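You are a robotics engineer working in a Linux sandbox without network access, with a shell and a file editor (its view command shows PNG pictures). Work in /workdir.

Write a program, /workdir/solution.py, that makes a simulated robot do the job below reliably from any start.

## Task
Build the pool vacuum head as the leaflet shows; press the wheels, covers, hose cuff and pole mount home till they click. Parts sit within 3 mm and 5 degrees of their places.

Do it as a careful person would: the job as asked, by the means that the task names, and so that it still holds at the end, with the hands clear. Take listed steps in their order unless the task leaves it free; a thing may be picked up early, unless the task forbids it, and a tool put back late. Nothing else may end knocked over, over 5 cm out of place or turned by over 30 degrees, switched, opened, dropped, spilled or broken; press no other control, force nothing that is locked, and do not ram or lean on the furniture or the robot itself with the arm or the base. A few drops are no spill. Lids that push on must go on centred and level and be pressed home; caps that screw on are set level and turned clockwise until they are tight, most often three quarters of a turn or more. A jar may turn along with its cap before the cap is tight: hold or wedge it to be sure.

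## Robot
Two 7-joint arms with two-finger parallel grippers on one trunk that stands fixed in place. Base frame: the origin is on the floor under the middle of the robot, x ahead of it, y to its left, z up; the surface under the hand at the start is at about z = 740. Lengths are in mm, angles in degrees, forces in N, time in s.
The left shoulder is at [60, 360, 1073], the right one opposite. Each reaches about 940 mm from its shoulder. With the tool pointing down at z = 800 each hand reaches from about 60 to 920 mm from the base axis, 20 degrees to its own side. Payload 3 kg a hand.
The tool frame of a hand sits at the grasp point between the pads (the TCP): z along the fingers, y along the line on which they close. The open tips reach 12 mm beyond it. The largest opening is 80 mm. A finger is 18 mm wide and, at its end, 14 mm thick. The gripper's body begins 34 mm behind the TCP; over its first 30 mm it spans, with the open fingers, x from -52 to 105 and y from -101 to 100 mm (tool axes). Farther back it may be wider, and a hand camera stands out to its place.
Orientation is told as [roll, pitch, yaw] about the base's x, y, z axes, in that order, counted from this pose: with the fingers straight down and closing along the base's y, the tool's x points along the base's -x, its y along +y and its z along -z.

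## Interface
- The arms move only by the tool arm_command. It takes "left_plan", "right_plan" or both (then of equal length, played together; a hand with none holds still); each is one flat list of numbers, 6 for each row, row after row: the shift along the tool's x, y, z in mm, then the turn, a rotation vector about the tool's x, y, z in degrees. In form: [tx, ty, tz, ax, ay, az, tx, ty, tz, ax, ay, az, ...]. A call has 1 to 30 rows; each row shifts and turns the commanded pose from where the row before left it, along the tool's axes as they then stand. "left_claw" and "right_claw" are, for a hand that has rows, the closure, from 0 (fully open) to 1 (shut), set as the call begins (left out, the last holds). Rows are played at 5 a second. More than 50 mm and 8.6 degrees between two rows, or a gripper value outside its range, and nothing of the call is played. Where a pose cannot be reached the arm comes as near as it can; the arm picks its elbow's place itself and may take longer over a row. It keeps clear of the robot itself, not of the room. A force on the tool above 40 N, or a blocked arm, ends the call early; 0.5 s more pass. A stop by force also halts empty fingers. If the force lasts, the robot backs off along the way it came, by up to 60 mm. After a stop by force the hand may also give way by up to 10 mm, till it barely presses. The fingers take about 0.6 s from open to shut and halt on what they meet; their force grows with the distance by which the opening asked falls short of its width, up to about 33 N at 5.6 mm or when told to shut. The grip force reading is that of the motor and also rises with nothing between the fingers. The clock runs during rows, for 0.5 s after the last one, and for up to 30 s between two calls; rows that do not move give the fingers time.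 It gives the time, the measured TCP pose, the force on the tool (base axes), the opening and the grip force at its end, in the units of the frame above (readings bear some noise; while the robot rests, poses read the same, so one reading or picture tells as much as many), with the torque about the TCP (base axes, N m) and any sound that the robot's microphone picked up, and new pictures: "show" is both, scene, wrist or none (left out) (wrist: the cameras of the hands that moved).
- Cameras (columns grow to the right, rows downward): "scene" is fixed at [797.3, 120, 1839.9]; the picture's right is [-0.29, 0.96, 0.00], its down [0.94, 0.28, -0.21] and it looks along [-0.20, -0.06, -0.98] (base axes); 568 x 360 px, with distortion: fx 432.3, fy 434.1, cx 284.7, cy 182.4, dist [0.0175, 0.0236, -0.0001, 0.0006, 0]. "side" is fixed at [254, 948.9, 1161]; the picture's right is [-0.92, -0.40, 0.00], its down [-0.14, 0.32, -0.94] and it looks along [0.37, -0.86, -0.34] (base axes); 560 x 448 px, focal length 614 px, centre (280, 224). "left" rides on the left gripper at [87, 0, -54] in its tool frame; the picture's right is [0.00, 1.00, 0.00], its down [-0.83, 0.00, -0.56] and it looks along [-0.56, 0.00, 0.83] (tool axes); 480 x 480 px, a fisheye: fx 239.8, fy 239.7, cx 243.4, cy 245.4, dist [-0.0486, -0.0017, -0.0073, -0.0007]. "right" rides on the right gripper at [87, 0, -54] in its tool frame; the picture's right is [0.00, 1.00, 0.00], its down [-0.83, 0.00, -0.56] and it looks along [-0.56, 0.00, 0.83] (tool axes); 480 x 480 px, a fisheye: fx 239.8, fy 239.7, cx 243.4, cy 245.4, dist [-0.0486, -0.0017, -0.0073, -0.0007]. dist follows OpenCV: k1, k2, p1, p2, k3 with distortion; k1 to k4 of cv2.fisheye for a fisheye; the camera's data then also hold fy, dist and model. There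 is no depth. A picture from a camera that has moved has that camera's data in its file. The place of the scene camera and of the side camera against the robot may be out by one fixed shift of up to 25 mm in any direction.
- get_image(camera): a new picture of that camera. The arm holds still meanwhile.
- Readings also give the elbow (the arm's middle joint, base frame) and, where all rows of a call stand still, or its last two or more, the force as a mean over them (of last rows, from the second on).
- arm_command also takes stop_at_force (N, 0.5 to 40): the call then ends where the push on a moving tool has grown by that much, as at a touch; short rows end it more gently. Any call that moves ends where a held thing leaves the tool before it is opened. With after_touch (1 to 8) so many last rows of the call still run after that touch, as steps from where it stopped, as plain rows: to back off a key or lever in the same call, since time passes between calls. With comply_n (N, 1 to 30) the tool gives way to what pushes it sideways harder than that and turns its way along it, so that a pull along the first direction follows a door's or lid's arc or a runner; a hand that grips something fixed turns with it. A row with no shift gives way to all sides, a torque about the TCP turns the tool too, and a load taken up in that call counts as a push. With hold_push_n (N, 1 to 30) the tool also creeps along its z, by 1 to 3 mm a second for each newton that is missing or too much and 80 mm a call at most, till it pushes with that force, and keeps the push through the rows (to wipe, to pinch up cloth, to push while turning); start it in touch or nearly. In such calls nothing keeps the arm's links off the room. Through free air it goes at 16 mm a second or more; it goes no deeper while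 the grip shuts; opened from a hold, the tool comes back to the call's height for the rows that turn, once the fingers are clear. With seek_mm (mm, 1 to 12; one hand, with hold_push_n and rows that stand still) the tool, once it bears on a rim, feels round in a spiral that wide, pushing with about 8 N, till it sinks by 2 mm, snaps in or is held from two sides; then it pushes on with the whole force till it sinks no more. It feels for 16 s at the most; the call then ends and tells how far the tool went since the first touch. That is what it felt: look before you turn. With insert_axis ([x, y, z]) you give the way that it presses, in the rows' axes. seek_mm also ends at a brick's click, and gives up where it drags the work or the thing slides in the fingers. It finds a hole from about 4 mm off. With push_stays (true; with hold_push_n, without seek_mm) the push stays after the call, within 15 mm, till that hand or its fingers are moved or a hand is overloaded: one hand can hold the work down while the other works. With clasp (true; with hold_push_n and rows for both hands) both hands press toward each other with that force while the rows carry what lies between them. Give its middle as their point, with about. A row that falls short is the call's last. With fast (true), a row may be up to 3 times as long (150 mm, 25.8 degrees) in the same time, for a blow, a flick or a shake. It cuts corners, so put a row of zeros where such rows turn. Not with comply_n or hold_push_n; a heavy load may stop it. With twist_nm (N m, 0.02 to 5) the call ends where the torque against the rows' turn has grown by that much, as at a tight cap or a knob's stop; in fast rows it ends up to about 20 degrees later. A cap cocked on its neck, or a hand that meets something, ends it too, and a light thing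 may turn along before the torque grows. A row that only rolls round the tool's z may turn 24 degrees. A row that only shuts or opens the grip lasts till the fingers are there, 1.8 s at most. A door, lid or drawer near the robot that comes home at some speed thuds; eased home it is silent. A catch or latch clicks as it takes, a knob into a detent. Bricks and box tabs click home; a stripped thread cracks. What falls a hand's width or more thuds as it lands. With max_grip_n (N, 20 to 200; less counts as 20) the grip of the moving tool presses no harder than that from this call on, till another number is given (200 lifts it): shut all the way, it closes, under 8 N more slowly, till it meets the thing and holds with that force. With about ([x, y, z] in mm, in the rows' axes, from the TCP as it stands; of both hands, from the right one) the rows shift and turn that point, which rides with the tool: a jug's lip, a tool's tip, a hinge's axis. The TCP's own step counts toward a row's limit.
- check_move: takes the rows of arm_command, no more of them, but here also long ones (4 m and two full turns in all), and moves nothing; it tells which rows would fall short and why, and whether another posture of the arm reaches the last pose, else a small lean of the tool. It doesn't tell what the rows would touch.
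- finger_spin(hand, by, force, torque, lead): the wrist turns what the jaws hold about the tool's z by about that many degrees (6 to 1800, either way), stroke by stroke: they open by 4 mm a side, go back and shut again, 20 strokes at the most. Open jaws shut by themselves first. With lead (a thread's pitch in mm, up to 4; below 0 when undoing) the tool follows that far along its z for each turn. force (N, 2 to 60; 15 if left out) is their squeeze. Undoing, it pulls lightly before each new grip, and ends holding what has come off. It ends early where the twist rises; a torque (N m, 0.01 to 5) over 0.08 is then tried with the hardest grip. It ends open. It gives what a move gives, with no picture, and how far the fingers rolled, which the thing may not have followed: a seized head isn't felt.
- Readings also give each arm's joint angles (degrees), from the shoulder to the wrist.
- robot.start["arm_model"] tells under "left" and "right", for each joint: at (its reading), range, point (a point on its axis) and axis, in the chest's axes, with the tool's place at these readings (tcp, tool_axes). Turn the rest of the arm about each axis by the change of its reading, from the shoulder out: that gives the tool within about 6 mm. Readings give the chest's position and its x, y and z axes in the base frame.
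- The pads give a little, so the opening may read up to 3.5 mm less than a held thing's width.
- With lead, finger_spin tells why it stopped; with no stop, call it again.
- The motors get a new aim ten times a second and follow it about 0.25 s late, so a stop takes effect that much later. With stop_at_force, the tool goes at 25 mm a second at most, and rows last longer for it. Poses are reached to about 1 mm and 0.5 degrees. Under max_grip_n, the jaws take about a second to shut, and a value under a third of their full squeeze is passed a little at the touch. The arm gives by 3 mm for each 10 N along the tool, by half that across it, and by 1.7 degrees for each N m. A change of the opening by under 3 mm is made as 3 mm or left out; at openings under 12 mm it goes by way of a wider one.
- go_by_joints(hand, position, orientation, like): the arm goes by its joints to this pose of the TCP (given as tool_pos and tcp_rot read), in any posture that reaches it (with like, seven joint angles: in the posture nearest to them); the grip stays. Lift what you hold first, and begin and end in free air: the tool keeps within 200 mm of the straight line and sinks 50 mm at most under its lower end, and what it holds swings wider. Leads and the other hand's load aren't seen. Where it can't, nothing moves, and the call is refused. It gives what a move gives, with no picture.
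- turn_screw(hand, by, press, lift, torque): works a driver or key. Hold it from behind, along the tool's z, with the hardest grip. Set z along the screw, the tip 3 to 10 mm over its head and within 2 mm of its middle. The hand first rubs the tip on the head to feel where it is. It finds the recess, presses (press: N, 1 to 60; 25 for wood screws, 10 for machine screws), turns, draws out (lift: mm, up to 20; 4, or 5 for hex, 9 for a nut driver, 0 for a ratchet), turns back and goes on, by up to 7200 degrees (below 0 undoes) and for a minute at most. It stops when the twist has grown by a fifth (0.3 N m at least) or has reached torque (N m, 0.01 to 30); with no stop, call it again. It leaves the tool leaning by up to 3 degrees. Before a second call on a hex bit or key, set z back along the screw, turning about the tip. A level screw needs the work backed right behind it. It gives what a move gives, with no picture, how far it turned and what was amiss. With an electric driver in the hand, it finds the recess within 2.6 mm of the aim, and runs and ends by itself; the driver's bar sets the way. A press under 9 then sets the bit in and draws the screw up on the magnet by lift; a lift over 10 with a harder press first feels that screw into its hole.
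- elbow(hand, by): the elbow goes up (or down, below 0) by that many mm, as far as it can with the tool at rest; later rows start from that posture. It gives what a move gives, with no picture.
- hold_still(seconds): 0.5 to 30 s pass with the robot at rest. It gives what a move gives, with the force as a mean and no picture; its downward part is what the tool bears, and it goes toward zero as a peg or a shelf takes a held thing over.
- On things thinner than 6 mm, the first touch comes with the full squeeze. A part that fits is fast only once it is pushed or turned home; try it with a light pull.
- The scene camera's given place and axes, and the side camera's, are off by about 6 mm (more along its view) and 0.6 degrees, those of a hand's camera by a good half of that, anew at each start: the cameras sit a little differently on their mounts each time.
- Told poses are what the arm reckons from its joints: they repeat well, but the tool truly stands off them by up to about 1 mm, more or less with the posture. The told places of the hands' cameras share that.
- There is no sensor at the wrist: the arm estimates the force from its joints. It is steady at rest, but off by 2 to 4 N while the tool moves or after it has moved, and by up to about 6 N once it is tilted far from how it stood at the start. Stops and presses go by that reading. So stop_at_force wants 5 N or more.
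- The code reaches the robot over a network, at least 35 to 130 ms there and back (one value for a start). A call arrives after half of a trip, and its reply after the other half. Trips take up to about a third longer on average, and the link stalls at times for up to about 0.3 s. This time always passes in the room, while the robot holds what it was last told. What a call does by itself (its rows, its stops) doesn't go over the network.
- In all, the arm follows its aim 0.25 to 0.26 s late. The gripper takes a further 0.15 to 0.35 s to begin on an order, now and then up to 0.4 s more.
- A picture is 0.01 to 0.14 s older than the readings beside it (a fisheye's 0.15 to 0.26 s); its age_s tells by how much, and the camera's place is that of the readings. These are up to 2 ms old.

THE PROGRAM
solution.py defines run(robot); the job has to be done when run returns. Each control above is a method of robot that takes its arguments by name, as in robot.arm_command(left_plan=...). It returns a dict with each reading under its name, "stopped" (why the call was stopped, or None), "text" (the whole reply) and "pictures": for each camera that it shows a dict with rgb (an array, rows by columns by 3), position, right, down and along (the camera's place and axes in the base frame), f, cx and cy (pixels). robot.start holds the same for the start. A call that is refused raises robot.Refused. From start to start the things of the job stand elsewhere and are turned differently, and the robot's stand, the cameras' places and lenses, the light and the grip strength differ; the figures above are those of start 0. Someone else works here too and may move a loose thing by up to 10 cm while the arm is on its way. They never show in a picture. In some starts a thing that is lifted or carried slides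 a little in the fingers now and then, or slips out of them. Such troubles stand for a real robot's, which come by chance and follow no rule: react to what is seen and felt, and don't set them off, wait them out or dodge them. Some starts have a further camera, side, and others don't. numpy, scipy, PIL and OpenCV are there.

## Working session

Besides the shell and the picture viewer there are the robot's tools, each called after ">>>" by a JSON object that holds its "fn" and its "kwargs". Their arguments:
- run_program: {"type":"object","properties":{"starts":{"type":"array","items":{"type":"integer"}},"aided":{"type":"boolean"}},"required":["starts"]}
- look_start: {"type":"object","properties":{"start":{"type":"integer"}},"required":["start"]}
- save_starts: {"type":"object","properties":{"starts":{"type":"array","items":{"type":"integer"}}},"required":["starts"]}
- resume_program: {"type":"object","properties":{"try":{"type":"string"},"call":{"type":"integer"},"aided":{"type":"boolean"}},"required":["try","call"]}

Start 0 reads:
clock: 0.0
left_tool_pos: [517.1, 325.2, 1044.2]
left_tcp_rot: [0.0, -0.1, 0.1]
left_wrist_force: [0.0, 0.0, 0.0]
left_ft_torque: [0.0, 0.0, 0.0]
left_finger_gap: 80.0
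left_grasp_force: 0.1
left_joint angles: [0.0, -13.5, 4.2, 137.8, 1.2, 55.6, 3.5]
left_elbow: [66.0, 354.0, 1399.1]
right_tool_pos: [609.7, -176.5, 1062.3]
right_tcp_rot: [0.0, -0.1, -0.1]
right_wrist_force: [0.0, 0.0, 0.0]
right_ft_torque: [0.0, 0.0, 0.0]
right_finger_gap: 80.0
right_grasp_force: 0.1
right_joint angles: [13.2, 5.9, 5.4, 112.5, -0.6, 61.6, 19.0]
right_elbow: [169.0, -326.1, 1378.9]
chest position: [0.0, 0.0, 1073.1]
chest axes: [[1.0, -0.0002, 0.0], [0.0002, 1.0, 0.0], [0.0, 0.0, 1.0]]
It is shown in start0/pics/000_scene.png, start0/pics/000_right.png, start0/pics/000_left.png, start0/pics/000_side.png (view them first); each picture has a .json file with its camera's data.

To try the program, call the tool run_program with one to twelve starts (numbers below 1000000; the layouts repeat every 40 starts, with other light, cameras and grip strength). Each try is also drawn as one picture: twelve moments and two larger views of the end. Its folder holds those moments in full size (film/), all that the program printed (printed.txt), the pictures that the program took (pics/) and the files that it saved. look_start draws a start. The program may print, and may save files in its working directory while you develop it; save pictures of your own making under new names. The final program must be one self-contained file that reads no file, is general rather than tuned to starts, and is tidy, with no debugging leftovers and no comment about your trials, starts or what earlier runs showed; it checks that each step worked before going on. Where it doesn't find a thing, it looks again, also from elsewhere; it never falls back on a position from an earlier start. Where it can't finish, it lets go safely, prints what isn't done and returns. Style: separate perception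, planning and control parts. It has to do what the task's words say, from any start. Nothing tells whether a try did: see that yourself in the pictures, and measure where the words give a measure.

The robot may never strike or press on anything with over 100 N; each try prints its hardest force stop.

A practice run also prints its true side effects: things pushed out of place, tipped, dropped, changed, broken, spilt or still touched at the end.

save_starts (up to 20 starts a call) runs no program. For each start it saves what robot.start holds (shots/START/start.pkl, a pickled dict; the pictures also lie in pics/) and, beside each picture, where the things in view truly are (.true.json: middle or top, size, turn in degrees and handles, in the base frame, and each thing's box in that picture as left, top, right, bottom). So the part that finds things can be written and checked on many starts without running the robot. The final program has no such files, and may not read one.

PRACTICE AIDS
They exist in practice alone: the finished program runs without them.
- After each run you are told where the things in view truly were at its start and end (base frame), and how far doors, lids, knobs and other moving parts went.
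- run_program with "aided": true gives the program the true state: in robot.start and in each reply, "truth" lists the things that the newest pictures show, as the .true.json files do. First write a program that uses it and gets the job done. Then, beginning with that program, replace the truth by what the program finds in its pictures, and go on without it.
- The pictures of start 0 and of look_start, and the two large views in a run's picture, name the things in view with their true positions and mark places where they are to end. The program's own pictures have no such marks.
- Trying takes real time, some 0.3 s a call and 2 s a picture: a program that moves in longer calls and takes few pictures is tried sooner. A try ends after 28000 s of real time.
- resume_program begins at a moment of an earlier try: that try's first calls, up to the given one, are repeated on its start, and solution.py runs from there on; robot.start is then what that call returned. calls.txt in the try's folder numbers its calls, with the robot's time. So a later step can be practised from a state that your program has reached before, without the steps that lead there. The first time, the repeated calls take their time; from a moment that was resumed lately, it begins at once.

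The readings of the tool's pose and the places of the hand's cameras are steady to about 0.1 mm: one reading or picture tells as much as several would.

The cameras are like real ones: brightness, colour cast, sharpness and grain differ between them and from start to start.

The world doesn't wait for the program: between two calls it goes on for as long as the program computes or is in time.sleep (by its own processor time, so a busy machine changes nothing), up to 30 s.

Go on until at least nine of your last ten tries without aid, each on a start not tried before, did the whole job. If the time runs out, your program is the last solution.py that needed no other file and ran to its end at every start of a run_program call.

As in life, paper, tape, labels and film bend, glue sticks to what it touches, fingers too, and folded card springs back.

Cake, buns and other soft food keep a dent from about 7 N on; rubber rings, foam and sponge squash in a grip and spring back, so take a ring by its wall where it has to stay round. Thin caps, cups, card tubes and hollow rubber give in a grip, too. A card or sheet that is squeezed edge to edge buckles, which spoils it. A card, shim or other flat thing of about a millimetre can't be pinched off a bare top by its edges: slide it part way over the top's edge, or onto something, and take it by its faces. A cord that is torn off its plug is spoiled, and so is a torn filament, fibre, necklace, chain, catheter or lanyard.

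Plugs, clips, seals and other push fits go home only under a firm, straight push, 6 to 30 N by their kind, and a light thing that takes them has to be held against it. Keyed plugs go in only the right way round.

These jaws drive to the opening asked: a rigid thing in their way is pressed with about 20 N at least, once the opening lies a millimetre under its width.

```bash
cd /workdir; ls -laR . | head -100; for f in start0/pics/*.json; do echo $f; cat $f; echo; done; nproc; free -g; python3 -V; pip list 2>/dev/null
```

```text
.:
total 16
drwxr-xr-x  4 agent agent 4096 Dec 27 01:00 .
drwxr-xr-x 22 root  root  4096 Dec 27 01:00 ..
drwxr-xr-x  2 agent agent 4096 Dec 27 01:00 pics
drwxr-xr-x  3 agent agent 4096 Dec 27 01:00 start0

./pics:
total 8
drwxr-xr-x 2 agent agent 4096 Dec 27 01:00 .
drwxr-xr-x 4 agent agent 4096 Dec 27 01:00 ..

./start0:
total 12
drwxr-xr-x 3 agent agent 4096 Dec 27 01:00 .
drwxr-xr-x 4 agent agent 4096 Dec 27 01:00 ..
drwxr-xr-x 2 agent agent 4096 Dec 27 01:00 pics

./start0/pics:
total 1300
drwxr-xr-x 2 agent agent   4096 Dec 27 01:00 .
drwxr-xr-x 3 agent agent   4096 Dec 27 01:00 ..
-rw-r--r-- 1 agent agent    272 Jan  1  1970 000_left.json
-rw-r--r-- 1 agent agent 283234 Jan  1  1970 000_left.png
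-rw-r--r-- 1 agent agent    272 Jan  1  1970 000_right.json
-rw-r--r-- 1 agent agent 324396 Jan  1  1970 000_right.png
-rw-r--r-- 1 agent agent    273 Jan  1  1970 000_scene.json
-rw-r--r-- 1 agent agent 300775 Jan  1  1970 000_scene.png
-rw-r--r-- 1 agent agent    195 Jan  1  1970 000_side.json
-rw-r--r-- 1 agent agent 387956 Jan  1  1970 000_side.png
start0/pics/000_left.json
{"position": [430.6, 325.1, 1097.5], "right": [-0.0019, 1.0, 0.0006], "down": [0.8266, 0.0013, 0.5627], "along": [0.5627, 0.0016, -0.8267], "f": 239.8, "cx": 243.4, "cy": 245.4, "fy": 239.7, "dist": [-0.0486, -0.0017, -0.0073, -0.0007], "model": "fisheye", "age_s": 0.199}
start0/pics/000_right.json
{"position": [522.7, -176.2, 1115.9], "right": [0.0004, 1.0, 0.0011], "down": [0.8265, -0.0011, 0.5628], "along": [0.5628, 0.0006, -0.8265], "f": 239.8, "cx": 243.4, "cy": 245.4, "fy": 239.7, "dist": [-0.0486, -0.0017, -0.0073, -0.0007], "model": "fisheye", "age_s": 0.22}
start0/pics/000_scene.json
{"position": [797.3, 120.0, 1839.9], "right": [-0.2901, 0.957, 0.0], "down": [0.9356, 0.2836, -0.2105], "along": [-0.2014, -0.0611, -0.9776], "f": 432.3, "cx": 284.7, "cy": 182.4, "fy": 434.1, "dist": [0.0175, 0.0236, -0.0001, 0.0006, 0], "model": "radial", "age_s": 0.067}
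start0/pics/000_side.json
{"position": [254.0, 948.9, 1161.0], "right": [-0.9181, -0.3964, 0.0], "down": [-0.1364, 0.3158, -0.939], "along": [0.3722, -0.8621, -0.344], "f": 613.7, "cx": 280.0, "cy": 224.0, "age_s": 0.127}
2
               total        used        free      shared  buff/cache   available
Mem:               3           0           3           0           0           3
Swap:              0           0           0
Python 3.13.15
```

View /workdir/start0/pics/000_scene.png

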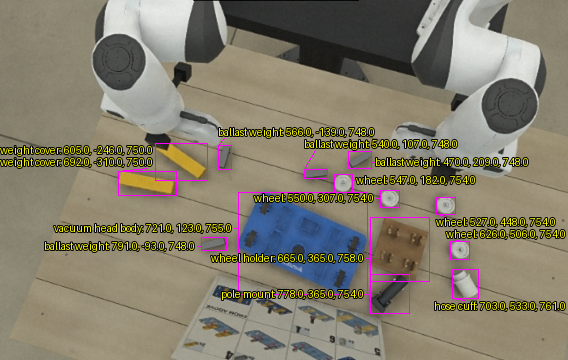

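View /workdir/start0/pics/000_right.png

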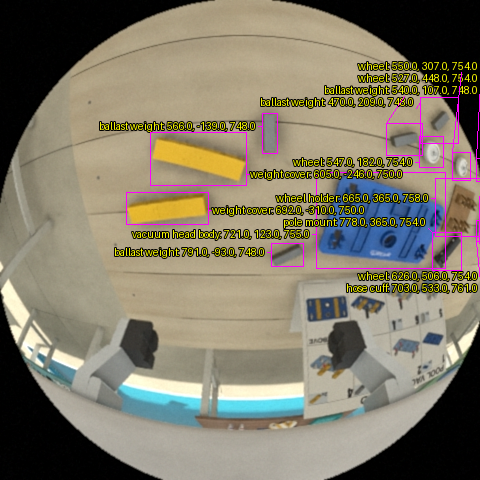

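View /workdir/start0/pics/000_left.png

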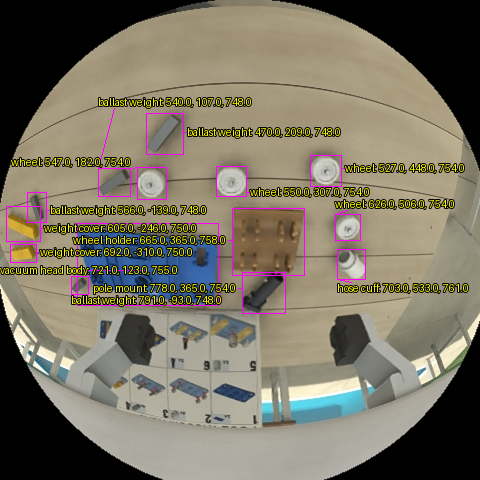

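View /workdir/start0/pics/000_side.png

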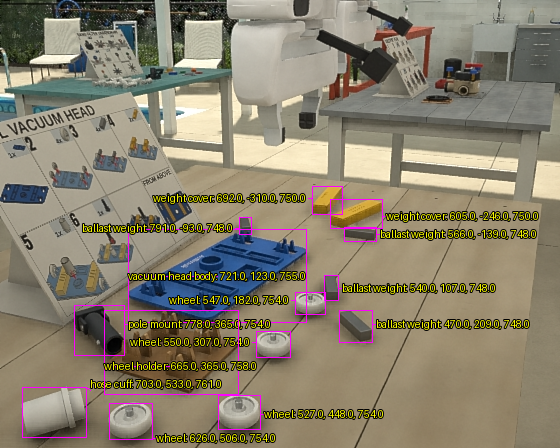

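>>> {"fn": "save_starts", "kwargs": {"starts": [0,1,2,3,4,5,6,7,8,9,10,11,12,13,14,15,16,17,18,19]}}

```text
shots/0: start.pkl, pics/000_scene.true.json, pics/000_right.true.json, pics/000_left.true.json, pics/000_side.true.json
shots/1: start.pkl, pics/000_scene.true.json, pics/000_right.true.json, pics/000_left.true.json, pics/000_side.true.json
shots/2: start.pkl, pics/000_scene.true.json, pics/000_right.true.json, pics/000_left.true.json, pics/000_side.true.json
shots/3: start.pkl, pics/000_scene.true.json, pics/000_right.true.json, pics/000_left.true.json, pics/000_side.true.json
shots/4: start.pkl, pics/000_scene.true.json, pics/000_right.true.json, pics/000_left.true.json, pics/000_side.true.json
shots/5: start.pkl, pics/000_scene.true.json, pics/000_right.true.json, pics/000_left.true.json, pics/000_side.true.json
shots/6: start.pkl, pics/000_scene.true.json, pics/000_right.true.json, pics/000_left.true.json, pics/000_side.true.json
shots/7: start.pkl, pics/000_scene.true.json, pics/000_right.true.json, pics/000_left.true.json, pics/000_side.true.json
shots/8: start.pkl, pics/000_scene.true.json, pics/000_right.true.json, pics/000_left.true.json, pics/000_side.true.json
shots/9: start.pkl, pics/000_scene.true.json, pics/000_right.true.json, pics/000_left.true.json, pics/000_side.true.json
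shots/10: start.pkl, pics/000_scene.true.json, pics/000_right.true.json, pics/000_left.true.json, pics/000_side.true.json
shots/11: start.pkl, pics/000_scene.true.json, pics/000_right.true.json, pics/000_left.true.json, pics/000_side.true.json
shots/12: start.pkl, pics/000_scene.true.json, pics/000_right.true.json, pics/000_left.true.json, pics/000_side.true.json
shots/13: start.pkl, pics/000_scene.true.json, pics/000_right.true.json, pics/000_left.true.json, pics/000_side.true.json
shots/14: start.pkl, pics/000_scene.true.json, pics/000_right.true.json, pics/000_left.true.json, pics/000_side.true.json
shots/15: start.pkl, pics/000_scene.true.json, pics/000_right.true.json, pics/000_left.true.json, pics/000_side.true.json
shots/16: start.pkl, pics/000_scene.true.json, pics/000_right.true.json, pics/000_left.true.json, pics/000_side.true.json
shots/17: start.pkl, pics/000_scene.true.json, pics/000_right.true.json, pics/000_left.true.json, pics/000_side.true.json
shots/18: start.pkl, pics/000_scene.true.json, pics/000_right.true.json, pics/000_left.true.json, pics/000_side.true.json
shots/19: start.pkl, pics/000_scene.true.json, pics/000_right.true.json, pics/000_left.true.json, pics/000_side.true.json
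```

```bash
cd /workdir; ls shots shots/0 shots/0/pics; cat shots/0/pics/*scene*.true.json; python3 -c "
import numpy, scipy, cv2, PIL; print(numpy.__version__, scipy.__version__, cv2.__version__, PIL.__version__)
import pickle
s=pickle.load(open('shots/0/start.pkl','rb'))
for k,v in s.items():
    if k=='pictures': print(k,{a:list(b.keys()) for a,b in v.items()})
    else: print(k,v)
"; which gcc g++ cc; python3 -c "import matplotlib" ; python3 -c "import torch"; python3 -c "import sklearn"; python3 -c "import numba"
```

```text
shots:
0
1
10
11
12
13
14
15
16
17
18
19
2
3
4
5
6
7
8
9

shots/0:
pics
start.pkl

shots/0/pics:
000_left.json
000_left.png
000_left.true.json
000_right.json
000_right.png
000_right.true.json
000_scene.json
000_scene.png
000_scene.true.json
000_side.json
000_side.png
000_side.true.json
{"time_s": 0.0, "things": [{"name": "vacuum head body", "centre": [721.0, 123.0, 755.0], "size": [300.0, 160.0, 30.0], "yaw": 83.0, "tilt": 0, "foot_top_z": [740.0, 770.0], "box": [238, 192, 367, 294]}, {"name": "ballast weight", "centre": [470.0, 209.0, 748.0], "size": [18.0, 60.0, 16.0], "yaw": -133.0, "tilt": 0, "foot_top_z": [740.0, 756.0], "box": [348, 151, 371, 168]}, {"name": "ballast weight", "centre": [791.0, -93.0, 748.0], "size": [18.0, 60.0, 16.0], "yaw": -148.0, "tilt": 0, "foot_top_z": [740.0, 756.0], "box": [201, 237, 226, 250]}, {"name": "ballast weight", "centre": [540.0, 107.0, 748.0], "size": [18.0, 60.0, 16.0], "yaw": -157.0, "tilt": 0, "foot_top_z": [740.0, 756.0], "box": [304, 169, 327, 178]}, {"name": "ballast weight", "centre": [566.0, -139.0, 748.0], "size": [18.0, 60.0, 16.0], "yaw": -87.0, "tilt": 0, "foot_top_z": [740.0, 756.0], "box": [218, 145, 231, 169]}, {"name": "wheel", "centre": [527.0, 448.0, 754.0], "size": [29.0, 43.0, 43.0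], "yaw": -145.0, "tilt": 90, "foot_top_z": [740.0, 769.0], "box": [436, 197, 455, 214]}, {"name": "wheel", "centre": [550.0, 307.0, 754.0], "size": [29.0, 43.0, 43.0], "yaw": -8.0, "tilt": 90, "foot_top_z": [740.0, 769.0], "box": [380, 190, 399, 207]}, {"name": "wheel", "centre": [547.0, 182.0, 754.0], "size": [29.0, 43.0, 43.0], "yaw": 8.0, "tilt": 90, "foot_top_z": [740.0, 769.0], "box": [334, 174, 352, 192]}, {"name": "wheel", "centre": [626.0, 506.0, 754.0], "size": [29.0, 43.0, 43.0], "yaw": -163.0, "tilt": 90, "foot_top_z": [740.0, 769.0], "box": [450, 241, 469, 259]}, {"name": "weight cover", "centre": [692.0, -310.0, 750.0], "size": [33.0, 142.0, 21.0], "yaw": -175.0, "tilt": 0, "foot_top_z": [740.0, 760.0], "box": [118, 171, 176, 195]}, {"name": "weight cover", "centre": [605.0, -246.0, 750.0], "size": [33.0, 142.0, 21.0], "yaw": 162.0, "tilt": 0, "foot_top_z": [740.0, 760.0], "box": [155, 143, 207, 180]}, {"name": "hose cuff", "centre": [703.0, 533.0, 761.0], "size": [43.0, 43.0, 59.0], "yaw": 48.0, "tilt": 94, "foot_top_z": [737.0, 784.0], "box": [452, 269, 478, 298]}, {"name": "pole mount", "centre": [778.0, 365.0, 754.0], "size": [40.0, 28.0, 100.0], "yaw": -121.0, "tilt": 89, "foot_top_z": [739.0, 769.0], "box": [370, 274, 409, 313]}, {"name": "wheel holder", "centre": [665.0, 365.0, 758.0], "size": [116.0, 128.0, 37.0], "yaw": -92.0, "tilt": 0, "foot_top_z": [740.0, 777.0], "box": [370, 217, 429, 281]}]}2.3.5 1.16.1 4.12.0 12.3.0
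stopped None
text clock: 0.0
left_tool_pos: [517.1, 325.2, 1044.2]
left_tcp_rot: [0.0, -0.1, 0.1]
left_wrist_force: [0.0, 0.0, 0.0]
left_ft_torque: [0.0, 0.0, 0.0]
left_finger_gap: 80.0
left_grasp_force: 0.1
left_joint angles: [0.0, -13.5, 4.2, 137.8, 1.2, 55.6, 3.5]
left_elbow: [66.0, 354.0, 1399.1]
right_tool_pos: [609.7, -176.5, 1062.3]
right_tcp_rot: [0.0, -0.1, -0.1]
right_wrist_force: [0.0, 0.0, 0.0]
right_ft_torque: [0.0, 0.0, 0.0]
right_finger_gap: 80.0
right_grasp_force: 0.1
right_joint angles: [13.2, 5.9, 5.4, 112.5, -0.6, 61.6, 19.0]
right_elbow: [169.0, -326.1, 1378.9]
chest position: [0.0, 0.0, 1073.1]
chest axes: [[1.0, -0.0002, 0.0], [0.0002, 1.0, 0.0], [0.0, 0.0, 1.0]]
clock 0.0
left_tool_pos [517.1, 325.2, 1044.2]
left_tcp_rot [0.0, -0.1, 0.1]
left_wrist_force [0.0, 0.0, 0.0]
left_ft_torque [0.0, 0.0, 0.0]
left_finger_gap 80.0
left_grasp_force 0.1
left_joint angles [0.0, -13.5, 4.2, 137.8, 1.2, 55.6, 3.5]
left_elbow [66.0, 354.0, 1399.1]
right_tool_pos [609.7, -176.5, 1062.3]
right_tcp_rot [0.0, -0.1, -0.1]
right_wrist_force [0.0, 0.0, 0.0]
right_ft_torque [0.0, 0.0, 0.0]
right_finger_gap 80.0
right_grasp_force 0.1
right_joint angles [13.2, 5.9, 5.4, 112.5, -0.6, 61.6, 19.0]
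right_elbow [169.0, -326.1, 1378.9]
chest position [0.0, 0.0, 1073.1]
chest axes [[1.0, -0.0002, 0.0], [0.0002, 1.0, 0.0], [0.0, 0.0, 1.0]]
pictures {'scene': ['position', 'right', 'down', 'along', 'f', 'cx', 'cy', 'fy', 'dist', 'model', 'age_s', 'rgb'], 'right': ['position', 'right', 'down', 'along', 'f', 'cx', 'cy', 'fy', 'dist', 'model', 'age_s', 'rgb'], 'left': ['position', 'right', 'down', 'along', 'f', 'cx', 'cy', 'fy', 'dist', 'model', 'age_s', 'rgb'], 'side': ['position', 'right', 'down', 'along', 'f', 'cx', 'cy', 'age_s', 'rgb']}
arm_model {'left': {'at': [0.0, -13.52, 4.22, 137.81, 1.19, 55.61, 3.51], 'range': [[-164.0, 164.0], [-99.0, 99.0], [-164.0, 164.0], [6.0, 174.0], [-164.0, 164.0], [-33.0, 179.0], [-209.0, 119.0]], 'point': [[60.0, 360.0, 0.0], [60.0, 360.0, 0.0], [-13.9, 360.0, 307.2], [66.1, 353.9, 326.5], [429.0, 330.4, 178.1], [429.0, 330.4, 178.1], [517.0, 325.1, 71.2]], 'axis': [[0.0, 0.0, -1.0], [0.0, 1.0, 0.0], [0.2338, 0.0, -0.9723], [0.0717, 0.9973, 0.0172], [-0.8245, 0.0495, 0.5638], [0.06, 0.9982, 0.0], [-0.0013, 0.0, 1.0]], 'slides': [False, False, False, False, False, False, False], 'tcp': [517.1, 325.1, -28.8], 'tool_axes': [[-1.0, -0.0013, -0.0013], [-0.0012, 1.0, 0.0], [0.0013, 0.0, -1.0]]}, 'right': {'at': [13.22, 5.85, 5.41, 112.52, -0.61, 61.58, 18.95], 'range': [[-164.0, 164.0], [-99.0, 99.0], [-164.0, 164.0], [6.0, 174.0], [-164.0, 164.0], [-33.0, 179.0], [-209.0, 119.0]], 'point': [[60.0, -360.0, 0.0], [60.0, -360.0, 0.0], [91.4, -352.6, 314.4], [169.1, -326.4, 306.0], [526.2, -205.1, 196.3], [526.2, -205.1, 196.3], [609.6, -176.5, 89.4]], 'axis': [[0.0, 0.0, 1.0], [-0.2286, 0.9735, 0.0], [0.0993, 0.0233, 0.9948], [-0.3189, 0.9477, 0.0096], [0.8327, 0.285, -0.4748], [-0.3238, 0.9461, 0.0002], [0.0012, 0.0006, -1.0]], 'slides': [False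, False, False, False, False, False, False], 'tcp': [609.7, -176.5, -10.6], 'tool_axes': [[-1.0, 0.001, -0.0012], [0.001, 1.0, 0.0006], [0.0012, 0.0006, -1.0]]}}which: no gcc in (/usr/local/sbin:/usr/local/bin:/usr/sbin:/usr/bin:/sbin:/bin)
which: no g++ in (/usr/local/sbin:/usr/local/bin:/usr/sbin:/usr/bin:/sbin:/bin)
which: no cc in (/usr/local/sbin:/usr/local/bin:/usr/sbin:/usr/bin:/sbin:/bin)
Traceback (most recent call last):
  File "<string>", line 1, in <module>
    import matplotlib
ModuleNotFoundError: No module named 'matplotlib'
Traceback (most recent call last):
  File "<string>", line 1, in <module>
    import torch
ModuleNotFoundError: No module named 'torch'
Traceback (most recent call last):
  File "<string>", line 1, in <module>
    import sklearn
ModuleNotFoundError: No module named 'sklearn'
Traceback (most recent call last):
  File "<string>", line 1, in <module>
    import numba
ModuleNotFoundError: No module named 'numba'
```

>>> {"fn": "save_starts", "kwargs": {"starts": [20,21,22,23,24,25,26,27,28,29,30,31,32,33,34,35,36,37,38,39]}}

```text
shots/20: start.pkl, pics/000_scene.true.json, pics/000_right.true.json, pics/000_left.true.json, pics/000_side.true.json
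shots/21: start.pkl, pics/000_scene.true.json, pics/000_right.true.json, pics/000_left.true.json, pics/000_side.true.json
shots/22: start.pkl, pics/000_scene.true.json, pics/000_right.true.json, pics/000_left.true.json, pics/000_side.true.json
shots/23: start.pkl, pics/000_scene.true.json, pics/000_right.true.json, pics/000_left.true.json, pics/000_side.true.json
shots/24: start.pkl, pics/000_scene.true.json, pics/000_right.true.json, pics/000_left.true.json, pics/000_side.true.json
shots/25: start.pkl, pics/000_scene.true.json, pics/000_right.true.json, pics/000_left.true.json, pics/000_side.true.json
shots/26: start.pkl, pics/000_scene.true.json, pics/000_right.true.json, pics/000_left.true.json, pics/000_side.true.json
shots/27: start.pkl, pics/000_scene.true.json, pics/000_right.true.json, pics/000_left.true.json, pics/000_side.true.json
shots/28: start.pkl, pics/000_scene.true.json, pics/000_right.true.json, pics/000_left.true.json, pics/000_side.true.json
shots/29: start.pkl, pics/000_scene.true.json, pics/000_right.true.json, pics/000_left.true.json, pics/000_side.true.json
shots/30: start.pkl, pics/000_scene.true.json, pics/000_right.true.json, pics/000_left.true.json, pics/000_side.true.json
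shots/31: start.pkl, pics/000_scene.true.json, pics/000_right.true.json, pics/000_left.true.json, pics/000_side.true.json
shots/32: start.pkl, pics/000_scene.true.json, pics/000_right.true.json, pics/000_left.true.json, pics/000_side.true.json
shots/33: start.pkl, pics/000_scene.true.json, pics/000_right.true.json, pics/000_left.true.json, pics/000_side.true.json
shots/34: start.pkl, pics/000_scene.true.json, pics/000_right.true.json, pics/000_left.true.json, pics/000_side.true.json
shots/35: start.pkl, pics/000_scene.true.json, pics/000_right.true.json, pics/000_left.true.json, pics/000_side.true.json
shots/36: start.pkl, pics/000_scene.true.json, pics/000_right.true.json, pics/000_left.true.json, pics/000_side.true.json
shots/37: start.pkl, pics/000_scene.true.json, pics/000_right.true.json, pics/000_left.true.json, pics/000_side.true.json
shots/38: start.pkl, pics/000_scene.true.json, pics/000_right.true.json, pics/000_left.true.json, pics/000_side.true.json
shots/39: start.pkl, pics/000_scene.true.json, pics/000_right.true.json, pics/000_left.true.json, pics/000_side.true.json
```

```bash
cd /workdir; mkdir -p dev out; cat > dev/summ.py <<'E'
import json,glob,pickle,numpy as np
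for s in range(40):
    th={}
    for f in glob.glob(f'shots/{s}/pics/*.true.json'):
        for t in json.load(open(f))['things']:
            th[(t['name'],tuple(t['centre']))]=t
    st=pickle.load(open(f'shots/{s}/start.pkl','rb'))
    d={}
    for (n,c),t in th.items(): d.setdefault(n,[]).append(t)
    b=d['vacuum head body'][0]; h=d['wheel holder'][0]
    f=lambda t:f"({t['centre'][0]:.0f},{t['centre'][1]:.0f},{t['yaw']:.0f})"
    print(s,len(st['pictures']),'z',b['foot_top_z'][0],'B',f(b),'H',f(h),'C',f(d['hose cuff'][0]),d['hose cuff'][0]['tilt'],'P',f(d['pole mount'][0]),d['pole mount'][0]['tilt'],'n',len(th), 'wt',[t['tilt'] for t in d['wheel']+d['weight cover']+d['ballast weight']]==[90]*4+[0]*6, set(tuple(t['size']) for t in th.values())==set([(300,160,30),(18,60,16),(29,43,43),(33,142,21),(43,43,59),(40,28,100),(116,128,37)]))
E
python3 dev/summ.py
python3 - <<'E'
from PIL import Image
ims=[Image.open(f'/workdir/shots/{s}/pics/000_scene.png') for s in range(1,10)]
print([i.size for i in ims])
W=Image.new('RGB',(568*3,360*3))
for i,im in enumerate(ims): W.paste(im,(568*(i%3),360*(i//3)))
W.save('/workdir/out/m.png')
E
```

```text
0 4 z 740.0 B (721,123,83) H (665,365,-92) C (703,533,48) 94 P (778,365,-121) 89 n 14 wt True True
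1 4 z 740.0 B (611,71,-92) H (590,355,-90) C (828,363,20) 94 P (409,470,152) 89 n 14 wt True True
2 4 z 740.0 B (603,119,-90) H (590,355,-90) C (652,541,-53) 94 P (747,203,-173) 89 n 15 wt True False
3 4 z 740.0 B (610,0,-90) H (590,255,-90) C (663,370,3) 94 P (426,105,-5) 89 n 15 wt True False
4 4 z 740.0 B (660,100,-90) H (640,355,-90) C (916,391,-84) 94 P (823,289,169) 89 n 14 wt True True
5 4 z 740.0 B (604,12,-90) H (590,255,-90) C (748,-73,-126) 94 P (852,342,-54) 89 n 15 wt True False
6 4 z 740.0 B (724,101,-99) H (640,355,-90) C (922,434,-171) 94 P (739,421,-18) 89 n 14 wt True True
7 4 z 740.0 B (597,14,-87) H (590,305,-90) C (444,184,166) 94 P (823,319,-34) 89 n 14 wt True True
8 4 z 740.0 B (610,0,-90) H (590,255,-90) C (822,273,-116) 94 P (778,142,33) 89 n 15 wt True False
9 4 z 740.0 B (431,166,-178) H (590,405,-90) C (431,391,176) 94 P (740,483,-164) 89 n 15 wt True False
10 4 z 740.0 B (662,56,-91) H (640,305,-90) C (872,453,-7) 94 P (513,194,-24) 89 n 14 wt True True
11 4 z 740.0 B (601,10,-92) H (590,305,-90) C (731,-40,-87) 94 P (713,430,-152) 89 n 14 wt True True
12 4 z 740.0 B (591,53,-90) H (590,305,-90) C (425,399,-32) 94 P (819,441,-149) 89 n 15 wt True False
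13 4 z 740.0 B (476,97,91) H (640,355,-90) C (774,-45,134) 94 P (713,484,9) 89 n 14 wt True True
14 4 z 740.0 B (582,-13,-172) H (640,305,-90) C (488,132,-11) 94 P (793,247,135) 89 n 14 wt True True
15 4 z 740.0 B (510,74,144) H (590,305,-90) C (726,162,94) 94 P (815,464,11) 89 n 14 wt True True
16 4 z 740.0 B (534,194,-162) H (690,405,-90) C (855,105,-64) 94 P (681,534,-16) 89 n 14 wt True True
17 4 z 740.0 B (651,120,-89) H (640,355,-90) C (918,364,100) 94 P (693,499,34) 89 n 15 wt True False
18 4 z 740.0 B (584,-6,-179) H (590,155,-90) C (636,-166,49) 94 P (854,139,-142) 91 n 15 wt True False
19 4 z 740.0 B (578,-54,37) H (640,205,-90) C (511,204,-166) 94 P (728,334,5) 89 n 14 wt True True
20 4 z 740.0 B (642,176,-90) H (637,411,-89) C (775,217,-179) 94 P (826,435,-47) 89 n 14 wt False True
21 4 z 740.0 B (676,15,89) H (640,255,-90) C (819,120,179) 94 P (619,383,16) 89 n 15 wt True False
22 4 z 740.0 B (686,15,-97) H (646,262,-95) C (467,123,101) 94 P (757,439,25) 89 n 15 wt False False
23 4 z 740.0 B (644,123,-91) H (640,355,-90) C (436,358,-63) 94 P (784,402,-1) 89 n 14 wt True True
24 4 z 740.0 B (552,124,179) H (590,305,-90) C (626,460,-42) 94 P (749,289,30) 89 n 14 wt True True
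25 4 z 740.0 B (711,-41,97) H (640,255,-90) C (760,322,66) 94 P (455,324,-59) 89 n 14 wt True True
26 4 z 740.0 B (591,27,-92) H (590,305,-90) C (731,86,-33) 94 P (594,456,-86) 89 n 14 wt True True
27 4 z 740.0 B (704,79,-98) H (640,355,-90) C (795,339,-77) 94 P (861,457,-56) 89 n 14 wt True True
28 4 z 740.0 B (710,0,-90) H (690,255,-90) C (912,312,38) 94 P (456,95,102) 89 n 14 wt True True
29 4 z 740.0 B (499,117,-15) H (590,355,-90) C (742,244,-1) 94 P (910,425,73) 89 n 14 wt True True
30 4 z 740.0 B (637,-26,-151) H (640,255,-90) C (848,328,-73) 94 P (681,369,-79) 89 n 14 wt True True
31 4 z 740.0 B (651,90,84) H (640,405,-90) C (813,127,93) 94 P (618,527,65) 89 n 14 wt True True
32 4 z 740.0 B (539,106,149) H (590,355,-90) C (780,396,-149) 94 P (669,522,-158) 89 n 15 wt True False
33 4 z 740.0 B (663,162,103) H (590,405,-90) C (839,374,-38) 94 P (715,466,-155) 89 n 14 wt True True
34 4 z 740.0 B (610,-50,-90) H (590,205,-90) C (755,-54,-66) 94 P (680,364,138) 89 n 14 wt True True
35 4 z 740.0 B (535,60,-61) H (640,305,-90) C (773,240,14) 94 P (600,432,-105) 89 n 14 wt True True
36 4 z 740.0 B (567,-91,25) H (690,255,-90) C (846,283,153) 94 P (836,142,19) 89 n 14 wt True True
37 4 z 740.0 B (610,50,-90) H (498,352,-124) C (679,382,-18) 94 P (584,411,12) 89 n 14 wt True True
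38 4 z 740.0 B (482,-39,-176) H (590,255,-90) C (460,186,82) 94 P (806,262,74) 89 n 15 wt True False
39 4 z 740.0 B (614,3,-89) H (632,239,-85) C (789,282,117) 94 P (572,426,80) 89 n 15 wt False False
[(568, 360), (568, 360), (568, 360), (568, 360), (568, 360), (568, 360), (568, 360), (568, 360), (568, 360)]
```

View /workdir/out/m.png

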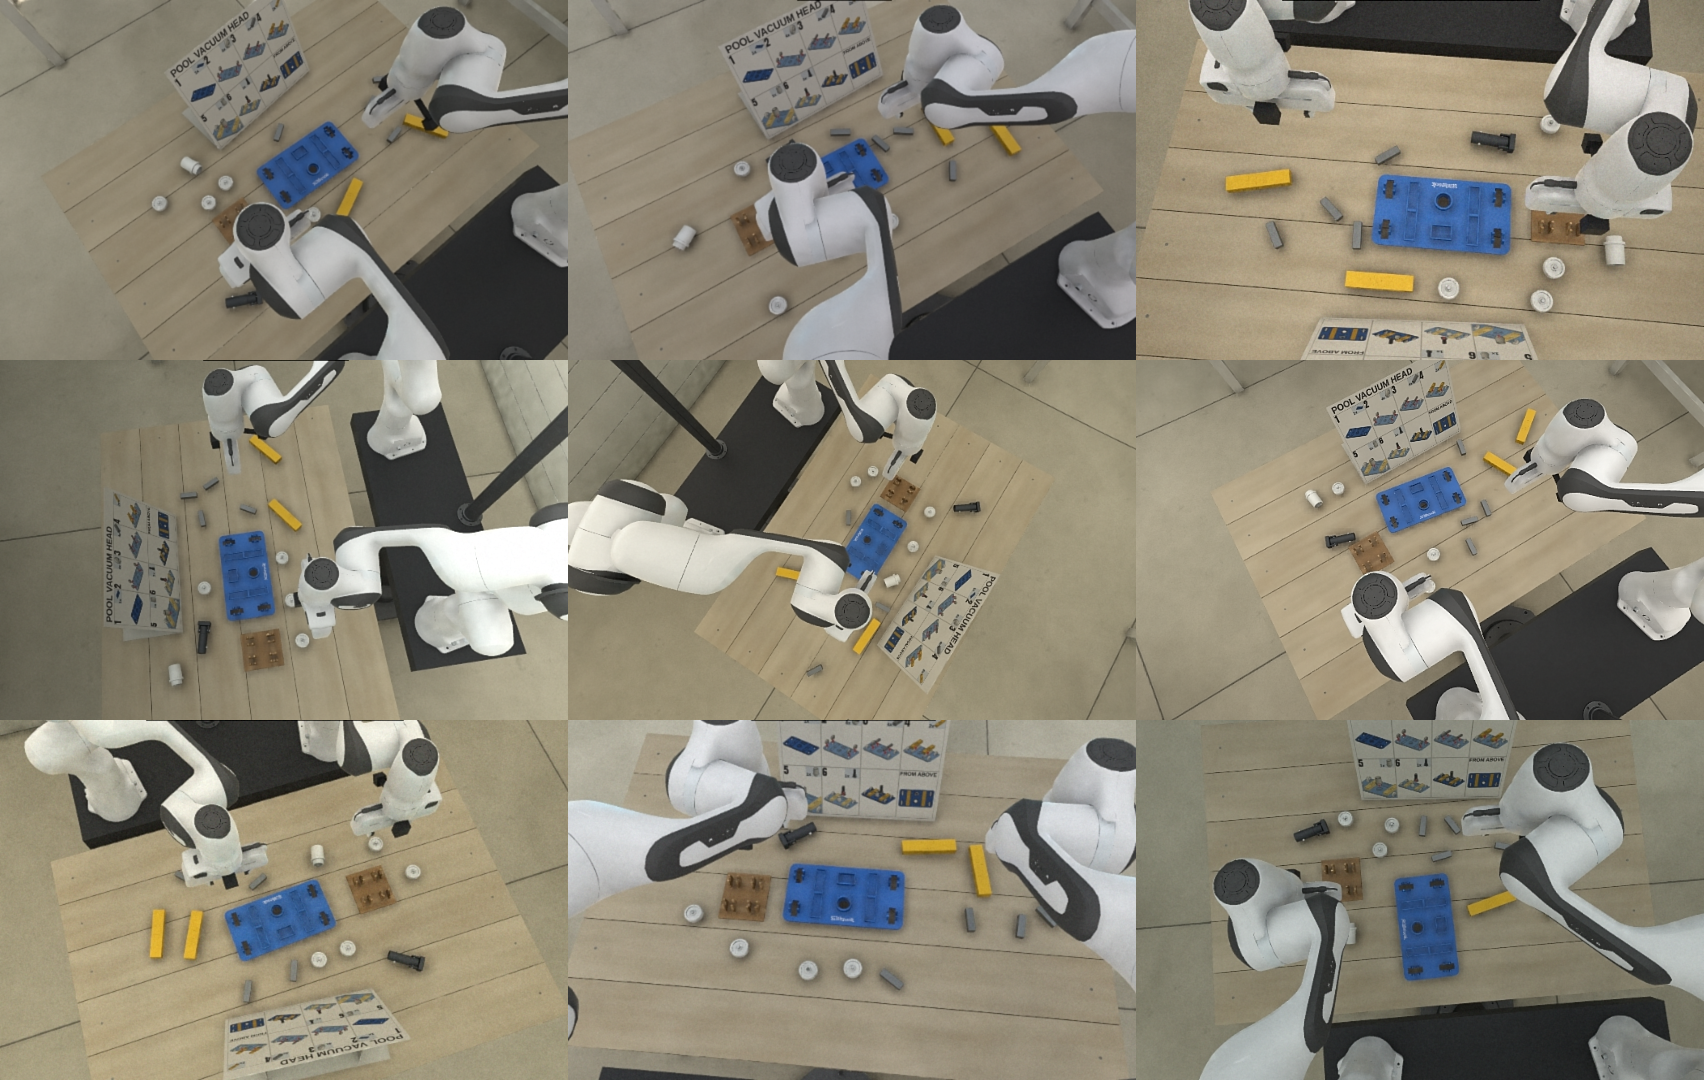

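```bash
cd /workdir; cat > dev/summ2.py <<'E'
import json,glob,pickle,numpy as np
allp={}
for s in range(40):
    th={}
    for f in glob.glob(f'shots/{s}/pics/*.true.json'):
        for t in json.load(open(f))['things']:
            th[(t['name'],tuple(t['centre']))]=t
    for t in th.values():
        allp.setdefault(t['name'],[]).append(t['centre'])
        if tuple(t['size']) not in set([(300,160,30),(18,60,16),(29,43,43),(33,142,21),(43,43,59),(40,28,100),(116,128,37)]): print(s,{k:v for k,v in t.items() if k!='box'})
        if t['name'] in('wheel',) and t['tilt']!=90 or t['name'] in ('weight cover','ballast weight') and t['tilt']!=0: print(s,{k:v for k,v in t.items() if k!='box'})
for k,v in allp.items():
    v=np.array(v); print(k,len(v),v.min(0),v.max(0))
E
python3 dev/summ2.py
```

```text
2 {'name': 'leaflet', 'centre': [925.0, 17.0, 873.0], 'size': [420.0, 193.0, 265.0], 'yaw': -86.0, 'tilt': 0, 'foot_top_z': [740.0, 1005.0]}
3 {'name': 'leaflet', 'centre': [936.0, -22.0, 873.0], 'size': [420.0, 193.0, 265.0], 'yaw': -87.0, 'tilt': 0, 'foot_top_z': [740.0, 1005.0]}
5 {'name': 'leaflet', 'centre': [931.0, -106.0, 873.0], 'size': [420.0, 193.0, 265.0], 'yaw': -92.0, 'tilt': 0, 'foot_top_z': [740.0, 1005.0]}
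8 {'name': 'leaflet', 'centre': [946.0, -14.0, 873.0], 'size': [420.0, 193.0, 265.0], 'yaw': -89.0, 'tilt': 0, 'foot_top_z': [740.0, 1005.0]}
9 {'name': 'leaflet', 'centre': [907.0, 111.0, 873.0], 'size': [420.0, 193.0, 265.0], 'yaw': -94.0, 'tilt': 0, 'foot_top_z': [740.0, 1005.0]}
12 {'name': 'leaflet', 'centre': [887.0, -70.0, 873.0], 'size': [420.0, 193.0, 265.0], 'yaw': -87.0, 'tilt': 0, 'foot_top_z': [740.0, 1005.0]}
17 {'name': 'leaflet', 'centre': [957.0, -10.0, 873.0], 'size': [420.0, 193.0, 265.0], 'yaw': -94.0, 'tilt': 0, 'foot_top_z': [740.0, 1005.0]}
18 {'name': 'leaflet', 'centre': [930.0, -122.0, 873.0], 'size': [420.0, 193.0, 265.0], 'yaw': -91.0, 'tilt': 0, 'foot_top_z': [740.0, 1005.0]}
20 {'name': 'wheel', 'centre': [638.0, 375.0, 768.0], 'size': [29.0, 43.0, 43.0], 'yaw': -176.0, 'tilt': 0, 'foot_top_z': [746.0, 789.0]}
21 {'name': 'leaflet', 'centre': [968.0, -105.0, 873.0], 'size': [420.0, 193.0, 265.0], 'yaw': -91.0, 'tilt': 0, 'foot_top_z': [740.0, 1005.0]}
22 {'name': 'wheel', 'centre': [728.0, 282.0, 755.0], 'size': [29.0, 43.0, 43.0], 'yaw': 4.0, 'tilt': 68, 'foot_top_z': [730.0, 779.0]}
22 {'name': 'leaflet', 'centre': [975.0, 87.0, 873.0], 'size': [420.0, 193.0, 265.0], 'yaw': -76.0, 'tilt': 0, 'foot_top_z': [740.0, 1005.0]}
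32 {'name': 'leaflet', 'centre': [908.0, 16.0, 873.0], 'size': [420.0, 193.0, 265.0], 'yaw': -83.0, 'tilt': 0, 'foot_top_z': [740.0, 1005.0]}
38 {'name': 'leaflet', 'centre': [925.0, -67.0, 873.0], 'size': [420.0, 193.0, 265.0], 'yaw': -95.0, 'tilt': 0, 'foot_top_z': [740.0, 1005.0]}
39 {'name': 'wheel', 'centre': [628.0, 254.0, 768.0], 'size': [29.0, 43.0, 43.0], 'yaw': -59.0, 'tilt': 0, 'foot_top_z': [746.0, 789.0]}
39 {'name': 'leaflet', 'centre': [907.0, -150.0, 873.0], 'size': [420.0, 193.0, 265.0], 'yaw': -87.0, 'tilt': 0, 'foot_top_z': [740.0, 1005.0]}
vacuum head body 40 [431. -91. 755.] [724. 194. 755.]
ballast weight 160 [ 337. -556.  748.] [841. 209. 748.]
wheel 160 [351. -37. 754.] [913. 547. 768.]
weight cover 80 [ 363. -474.  750.] [825.  50. 750.]
hose cuff 40 [ 425. -166.  761.] [922. 541. 761.]
pole mount 40 [409.  95. 754.] [910. 534. 754.]
wheel holder 40 [498. 155. 758.] [690. 411. 758.]
leaflet 13 [ 887. -150.  873.] [975. 111. 873.]
```

>>> {"fn": "look_start", "kwargs": {"start": 22}}

```text
clock: 0.0
left_tool_pos: [442.8, 302.9, 1022.3]
left_tcp_rot: [0.0, 0.0, 0.0]
left_wrist_force: [0.0, 0.0, 0.0]
left_ft_torque: [0.0, 0.0, 0.0]
left_finger_gap: 80.0
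left_grasp_force: 0.1
left_joint angles: [4.3, -24.8, 4.2, 151.7, 2.2, 53.0, 6.7]
left_elbow: [2.0, 357.9, 1394.0]
right_tool_pos: [677.2, -134.4, 1034.3]
right_tcp_rot: [0.0, 0.0, 0.2]
right_wrist_force: [0.0, 0.0, 0.0]
right_ft_torque: [0.0, 0.0, 0.0]
right_finger_gap: 80.0
right_grasp_force: 0.1
right_joint angles: [16.1, 20.7, 4.6, 95.9, -1.8, 63.4, 21.1]
right_elbow: [239.0, -301.0, 1339.0]
chest position: [0.2, 0.0, 1073.0]
chest axes: [[1.0, 0.0, 0.0], [0.0, 1.0, 0.0], [0.0, 0.0, 1.0]]
pictures: runs/003_start22/pics/000_scene.png, runs/003_start22/pics/000_right.png, runs/003_start22/pics/000_left.png, runs/003_start22/pics/000_side.png
```

```bash
cd /workdir; python3 - <<'E'
from PIL import Image
ims=[Image.open(f'/workdir/shots/{s}/pics/000_left.png').crop((60,60,420,360)).resize((720,600),Image.LANCZOS) for s in (20,22,39,37)]
W=Image.new('RGB',(1440,1200))
for i,im in enumerate(ims): W.paste(im,(720*(i%2),600*(i//2)))
W.save('/workdir/out/m.png')
E
```

```text
(no output)
```

View /workdir/out/m.png

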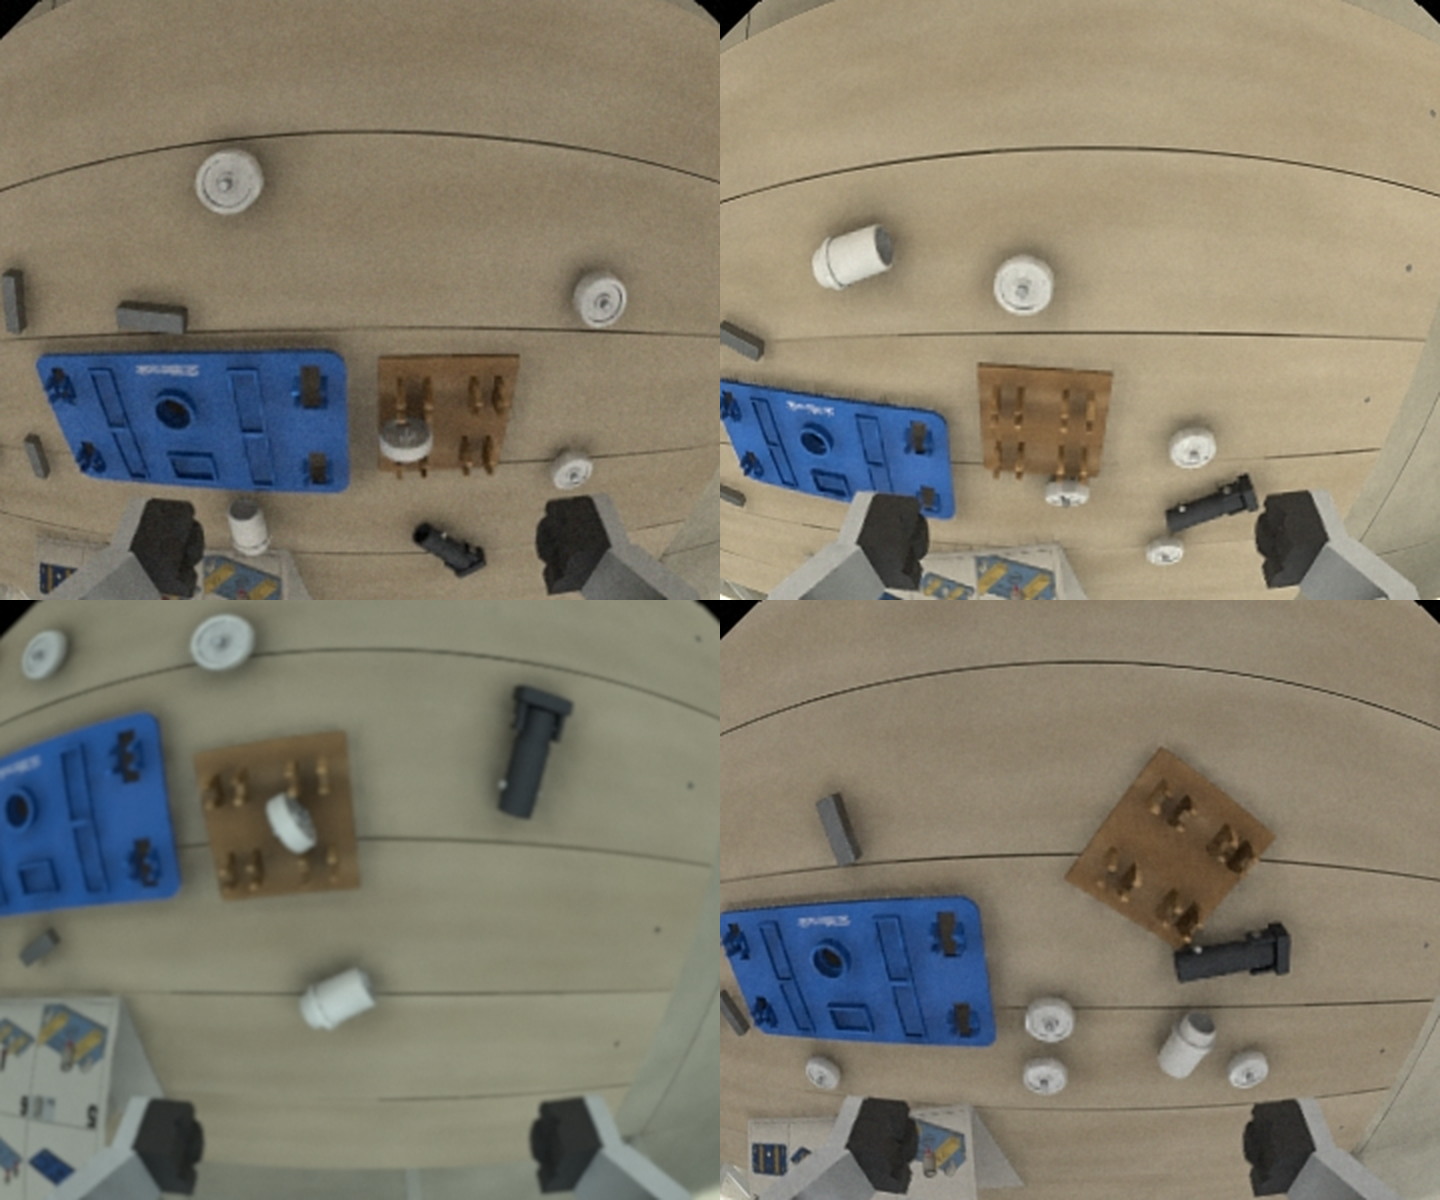

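```bash
cd /workdir; cat > dev/explib.py <<'E'
import numpy as np, pickle, time
from scipy.spatial.transform import Rotation as Rot
D=np.diag([-1.,1,-1])
def R_of(rpy): return Rot.from_euler('xyz',rpy,degrees=True).as_matrix()@D
def rpy_of(R): return Rot.from_matrix(R@D).as_euler('xyz',degrees=True)
class X:
    def __init__(s,robot):
        s.r=robot; s.last=robot.start; s.log=[]; s.n=0
        s.keep(robot.start,'start')
    def keep(s,rep,tag):
        if 'left_tool_pos' in rep: s.last=rep
        s.log.append((tag,rep)); return rep
    def pose(s,h): return np.array(s.last[h+'_tool_pos']),R_of(s.last[h+'_tcp_rot'])
    def go(s,h,p,rpy,**k):
        try:
            return s.keep(s.r.go_by_joints(hand=h,position=[float(v) for v in p],orientation=[float(v) for v in rpy],**k),'go')
        except s.r.Refused as e: print('refused',h,p,rpy,e)
    def rows(s,h,p,R,step=40,astep=8):
        p0,R0=s.pose(h); rv=Rot.from_matrix(R0.T@R).as_rotvec(degrees=True)
        n=int(max(1,np.ceil(np.linalg.norm(p-p0)/step),np.ceil(np.linalg.norm(rv)/astep)))
        rows=[];Rc=R0
        for i in range(n):
            rows+=list(Rc.T@(p-p0)/n)+list(rv/n); Rc=Rc@Rot.from_rotvec(rv/n,degrees=True).as_matrix()
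        return [float(v) for v in rows]
    def lin(s,h,p,R=None,step=40,**k):
        R=s.pose(h)[1] if R is None else (R_of(R) if np.ndim(R)==1 else R)
        rows=s.rows(h,np.array(p,float),R,step)
        for i in range(0,len(rows),180):
            rep=s.keep(s.r.arm_command(**{h+'_plan':rows[i:i+180]},**k),'lin')
            if rep['stopped']: print('stopped',rep['stopped']);break
        return rep
    def claw(s,h,c,n=5,**k): return s.keep(s.r.arm_command(**{h+'_plan':[0.]*6*n,h+'_claw':c},**k),'claw')
    def pic(s,cam,tag=''):
        rep=s.r.get_image(camera=cam); rep=dict(rep); rep['state']={k:v for k,v in s.last.items() if k not in('pictures',)}
        s.log.append(('pic:'+cam+':'+tag,rep)); return rep
    def save(s,name='log.pkl'): pickle.dump(s.log,open(name,'wb'))
E
cat dev/explib.py > solution.py; cat >> solution.py <<'E'
def run(robot):
    x=X(robot)
    import os; print(os.getcwd())
    x.lin('left',[450,450,1050],[0,0,0])
    for y in (-170,-70,30,130):
        for z,xx in ((990,840),(890,800)):
            r=x.lin('right',[xx,y,z],[0,-45,0]); print(r['right_tool_pos'],r['right_tcp_rot'],r['clock'])
            r=x.pic('right','leaf')
    print(r['text']); print(r.keys())
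    x.lin('right',[650,0,1000],[0,0,0])
    for p in ([640,0,900],[640,0,830],[610,-120,810],[680,-120,810],[610,-55,810],[680,-55,810],[610,0,810],[690,0,810]):
        r=x.lin('right',p,[0,0,0]); print(r['right_tool_pos'],r['right_tcp_rot'],r['clock'])
        x.pic('right','body')
    for p in ([660,-115,790],[600,-115,790]):
        r=x.lin('right',p,[0,0,0]); x.pic('right','body')
    x.lin('right',[600,-115,830],[0,0,0])
    for p in ([570,-115,800],[650,-115,800],[580,-60,800],[580,0,800],[650,0,800]):
        r=x.lin('right',p,[0,0,70]); x.pic('right','body')
    x.lin('right',[600,-250,1000],[0,0,0])
    for c in ([663,370],[426,105],[590,255]):
        x.lin('left',c+[900],[0,0,0])
        for yaw in (-60,0,60):
            d=Rot.from_euler('z',yaw,degrees=True).apply([20,0,0])
            x.lin('left',np.array(c+[810])+d,[0,0,yaw]); x.pic('left','part')
        x.lin('left',c+[900],[0,0,0])
    x.save()
E
```

```text
(no output)
```

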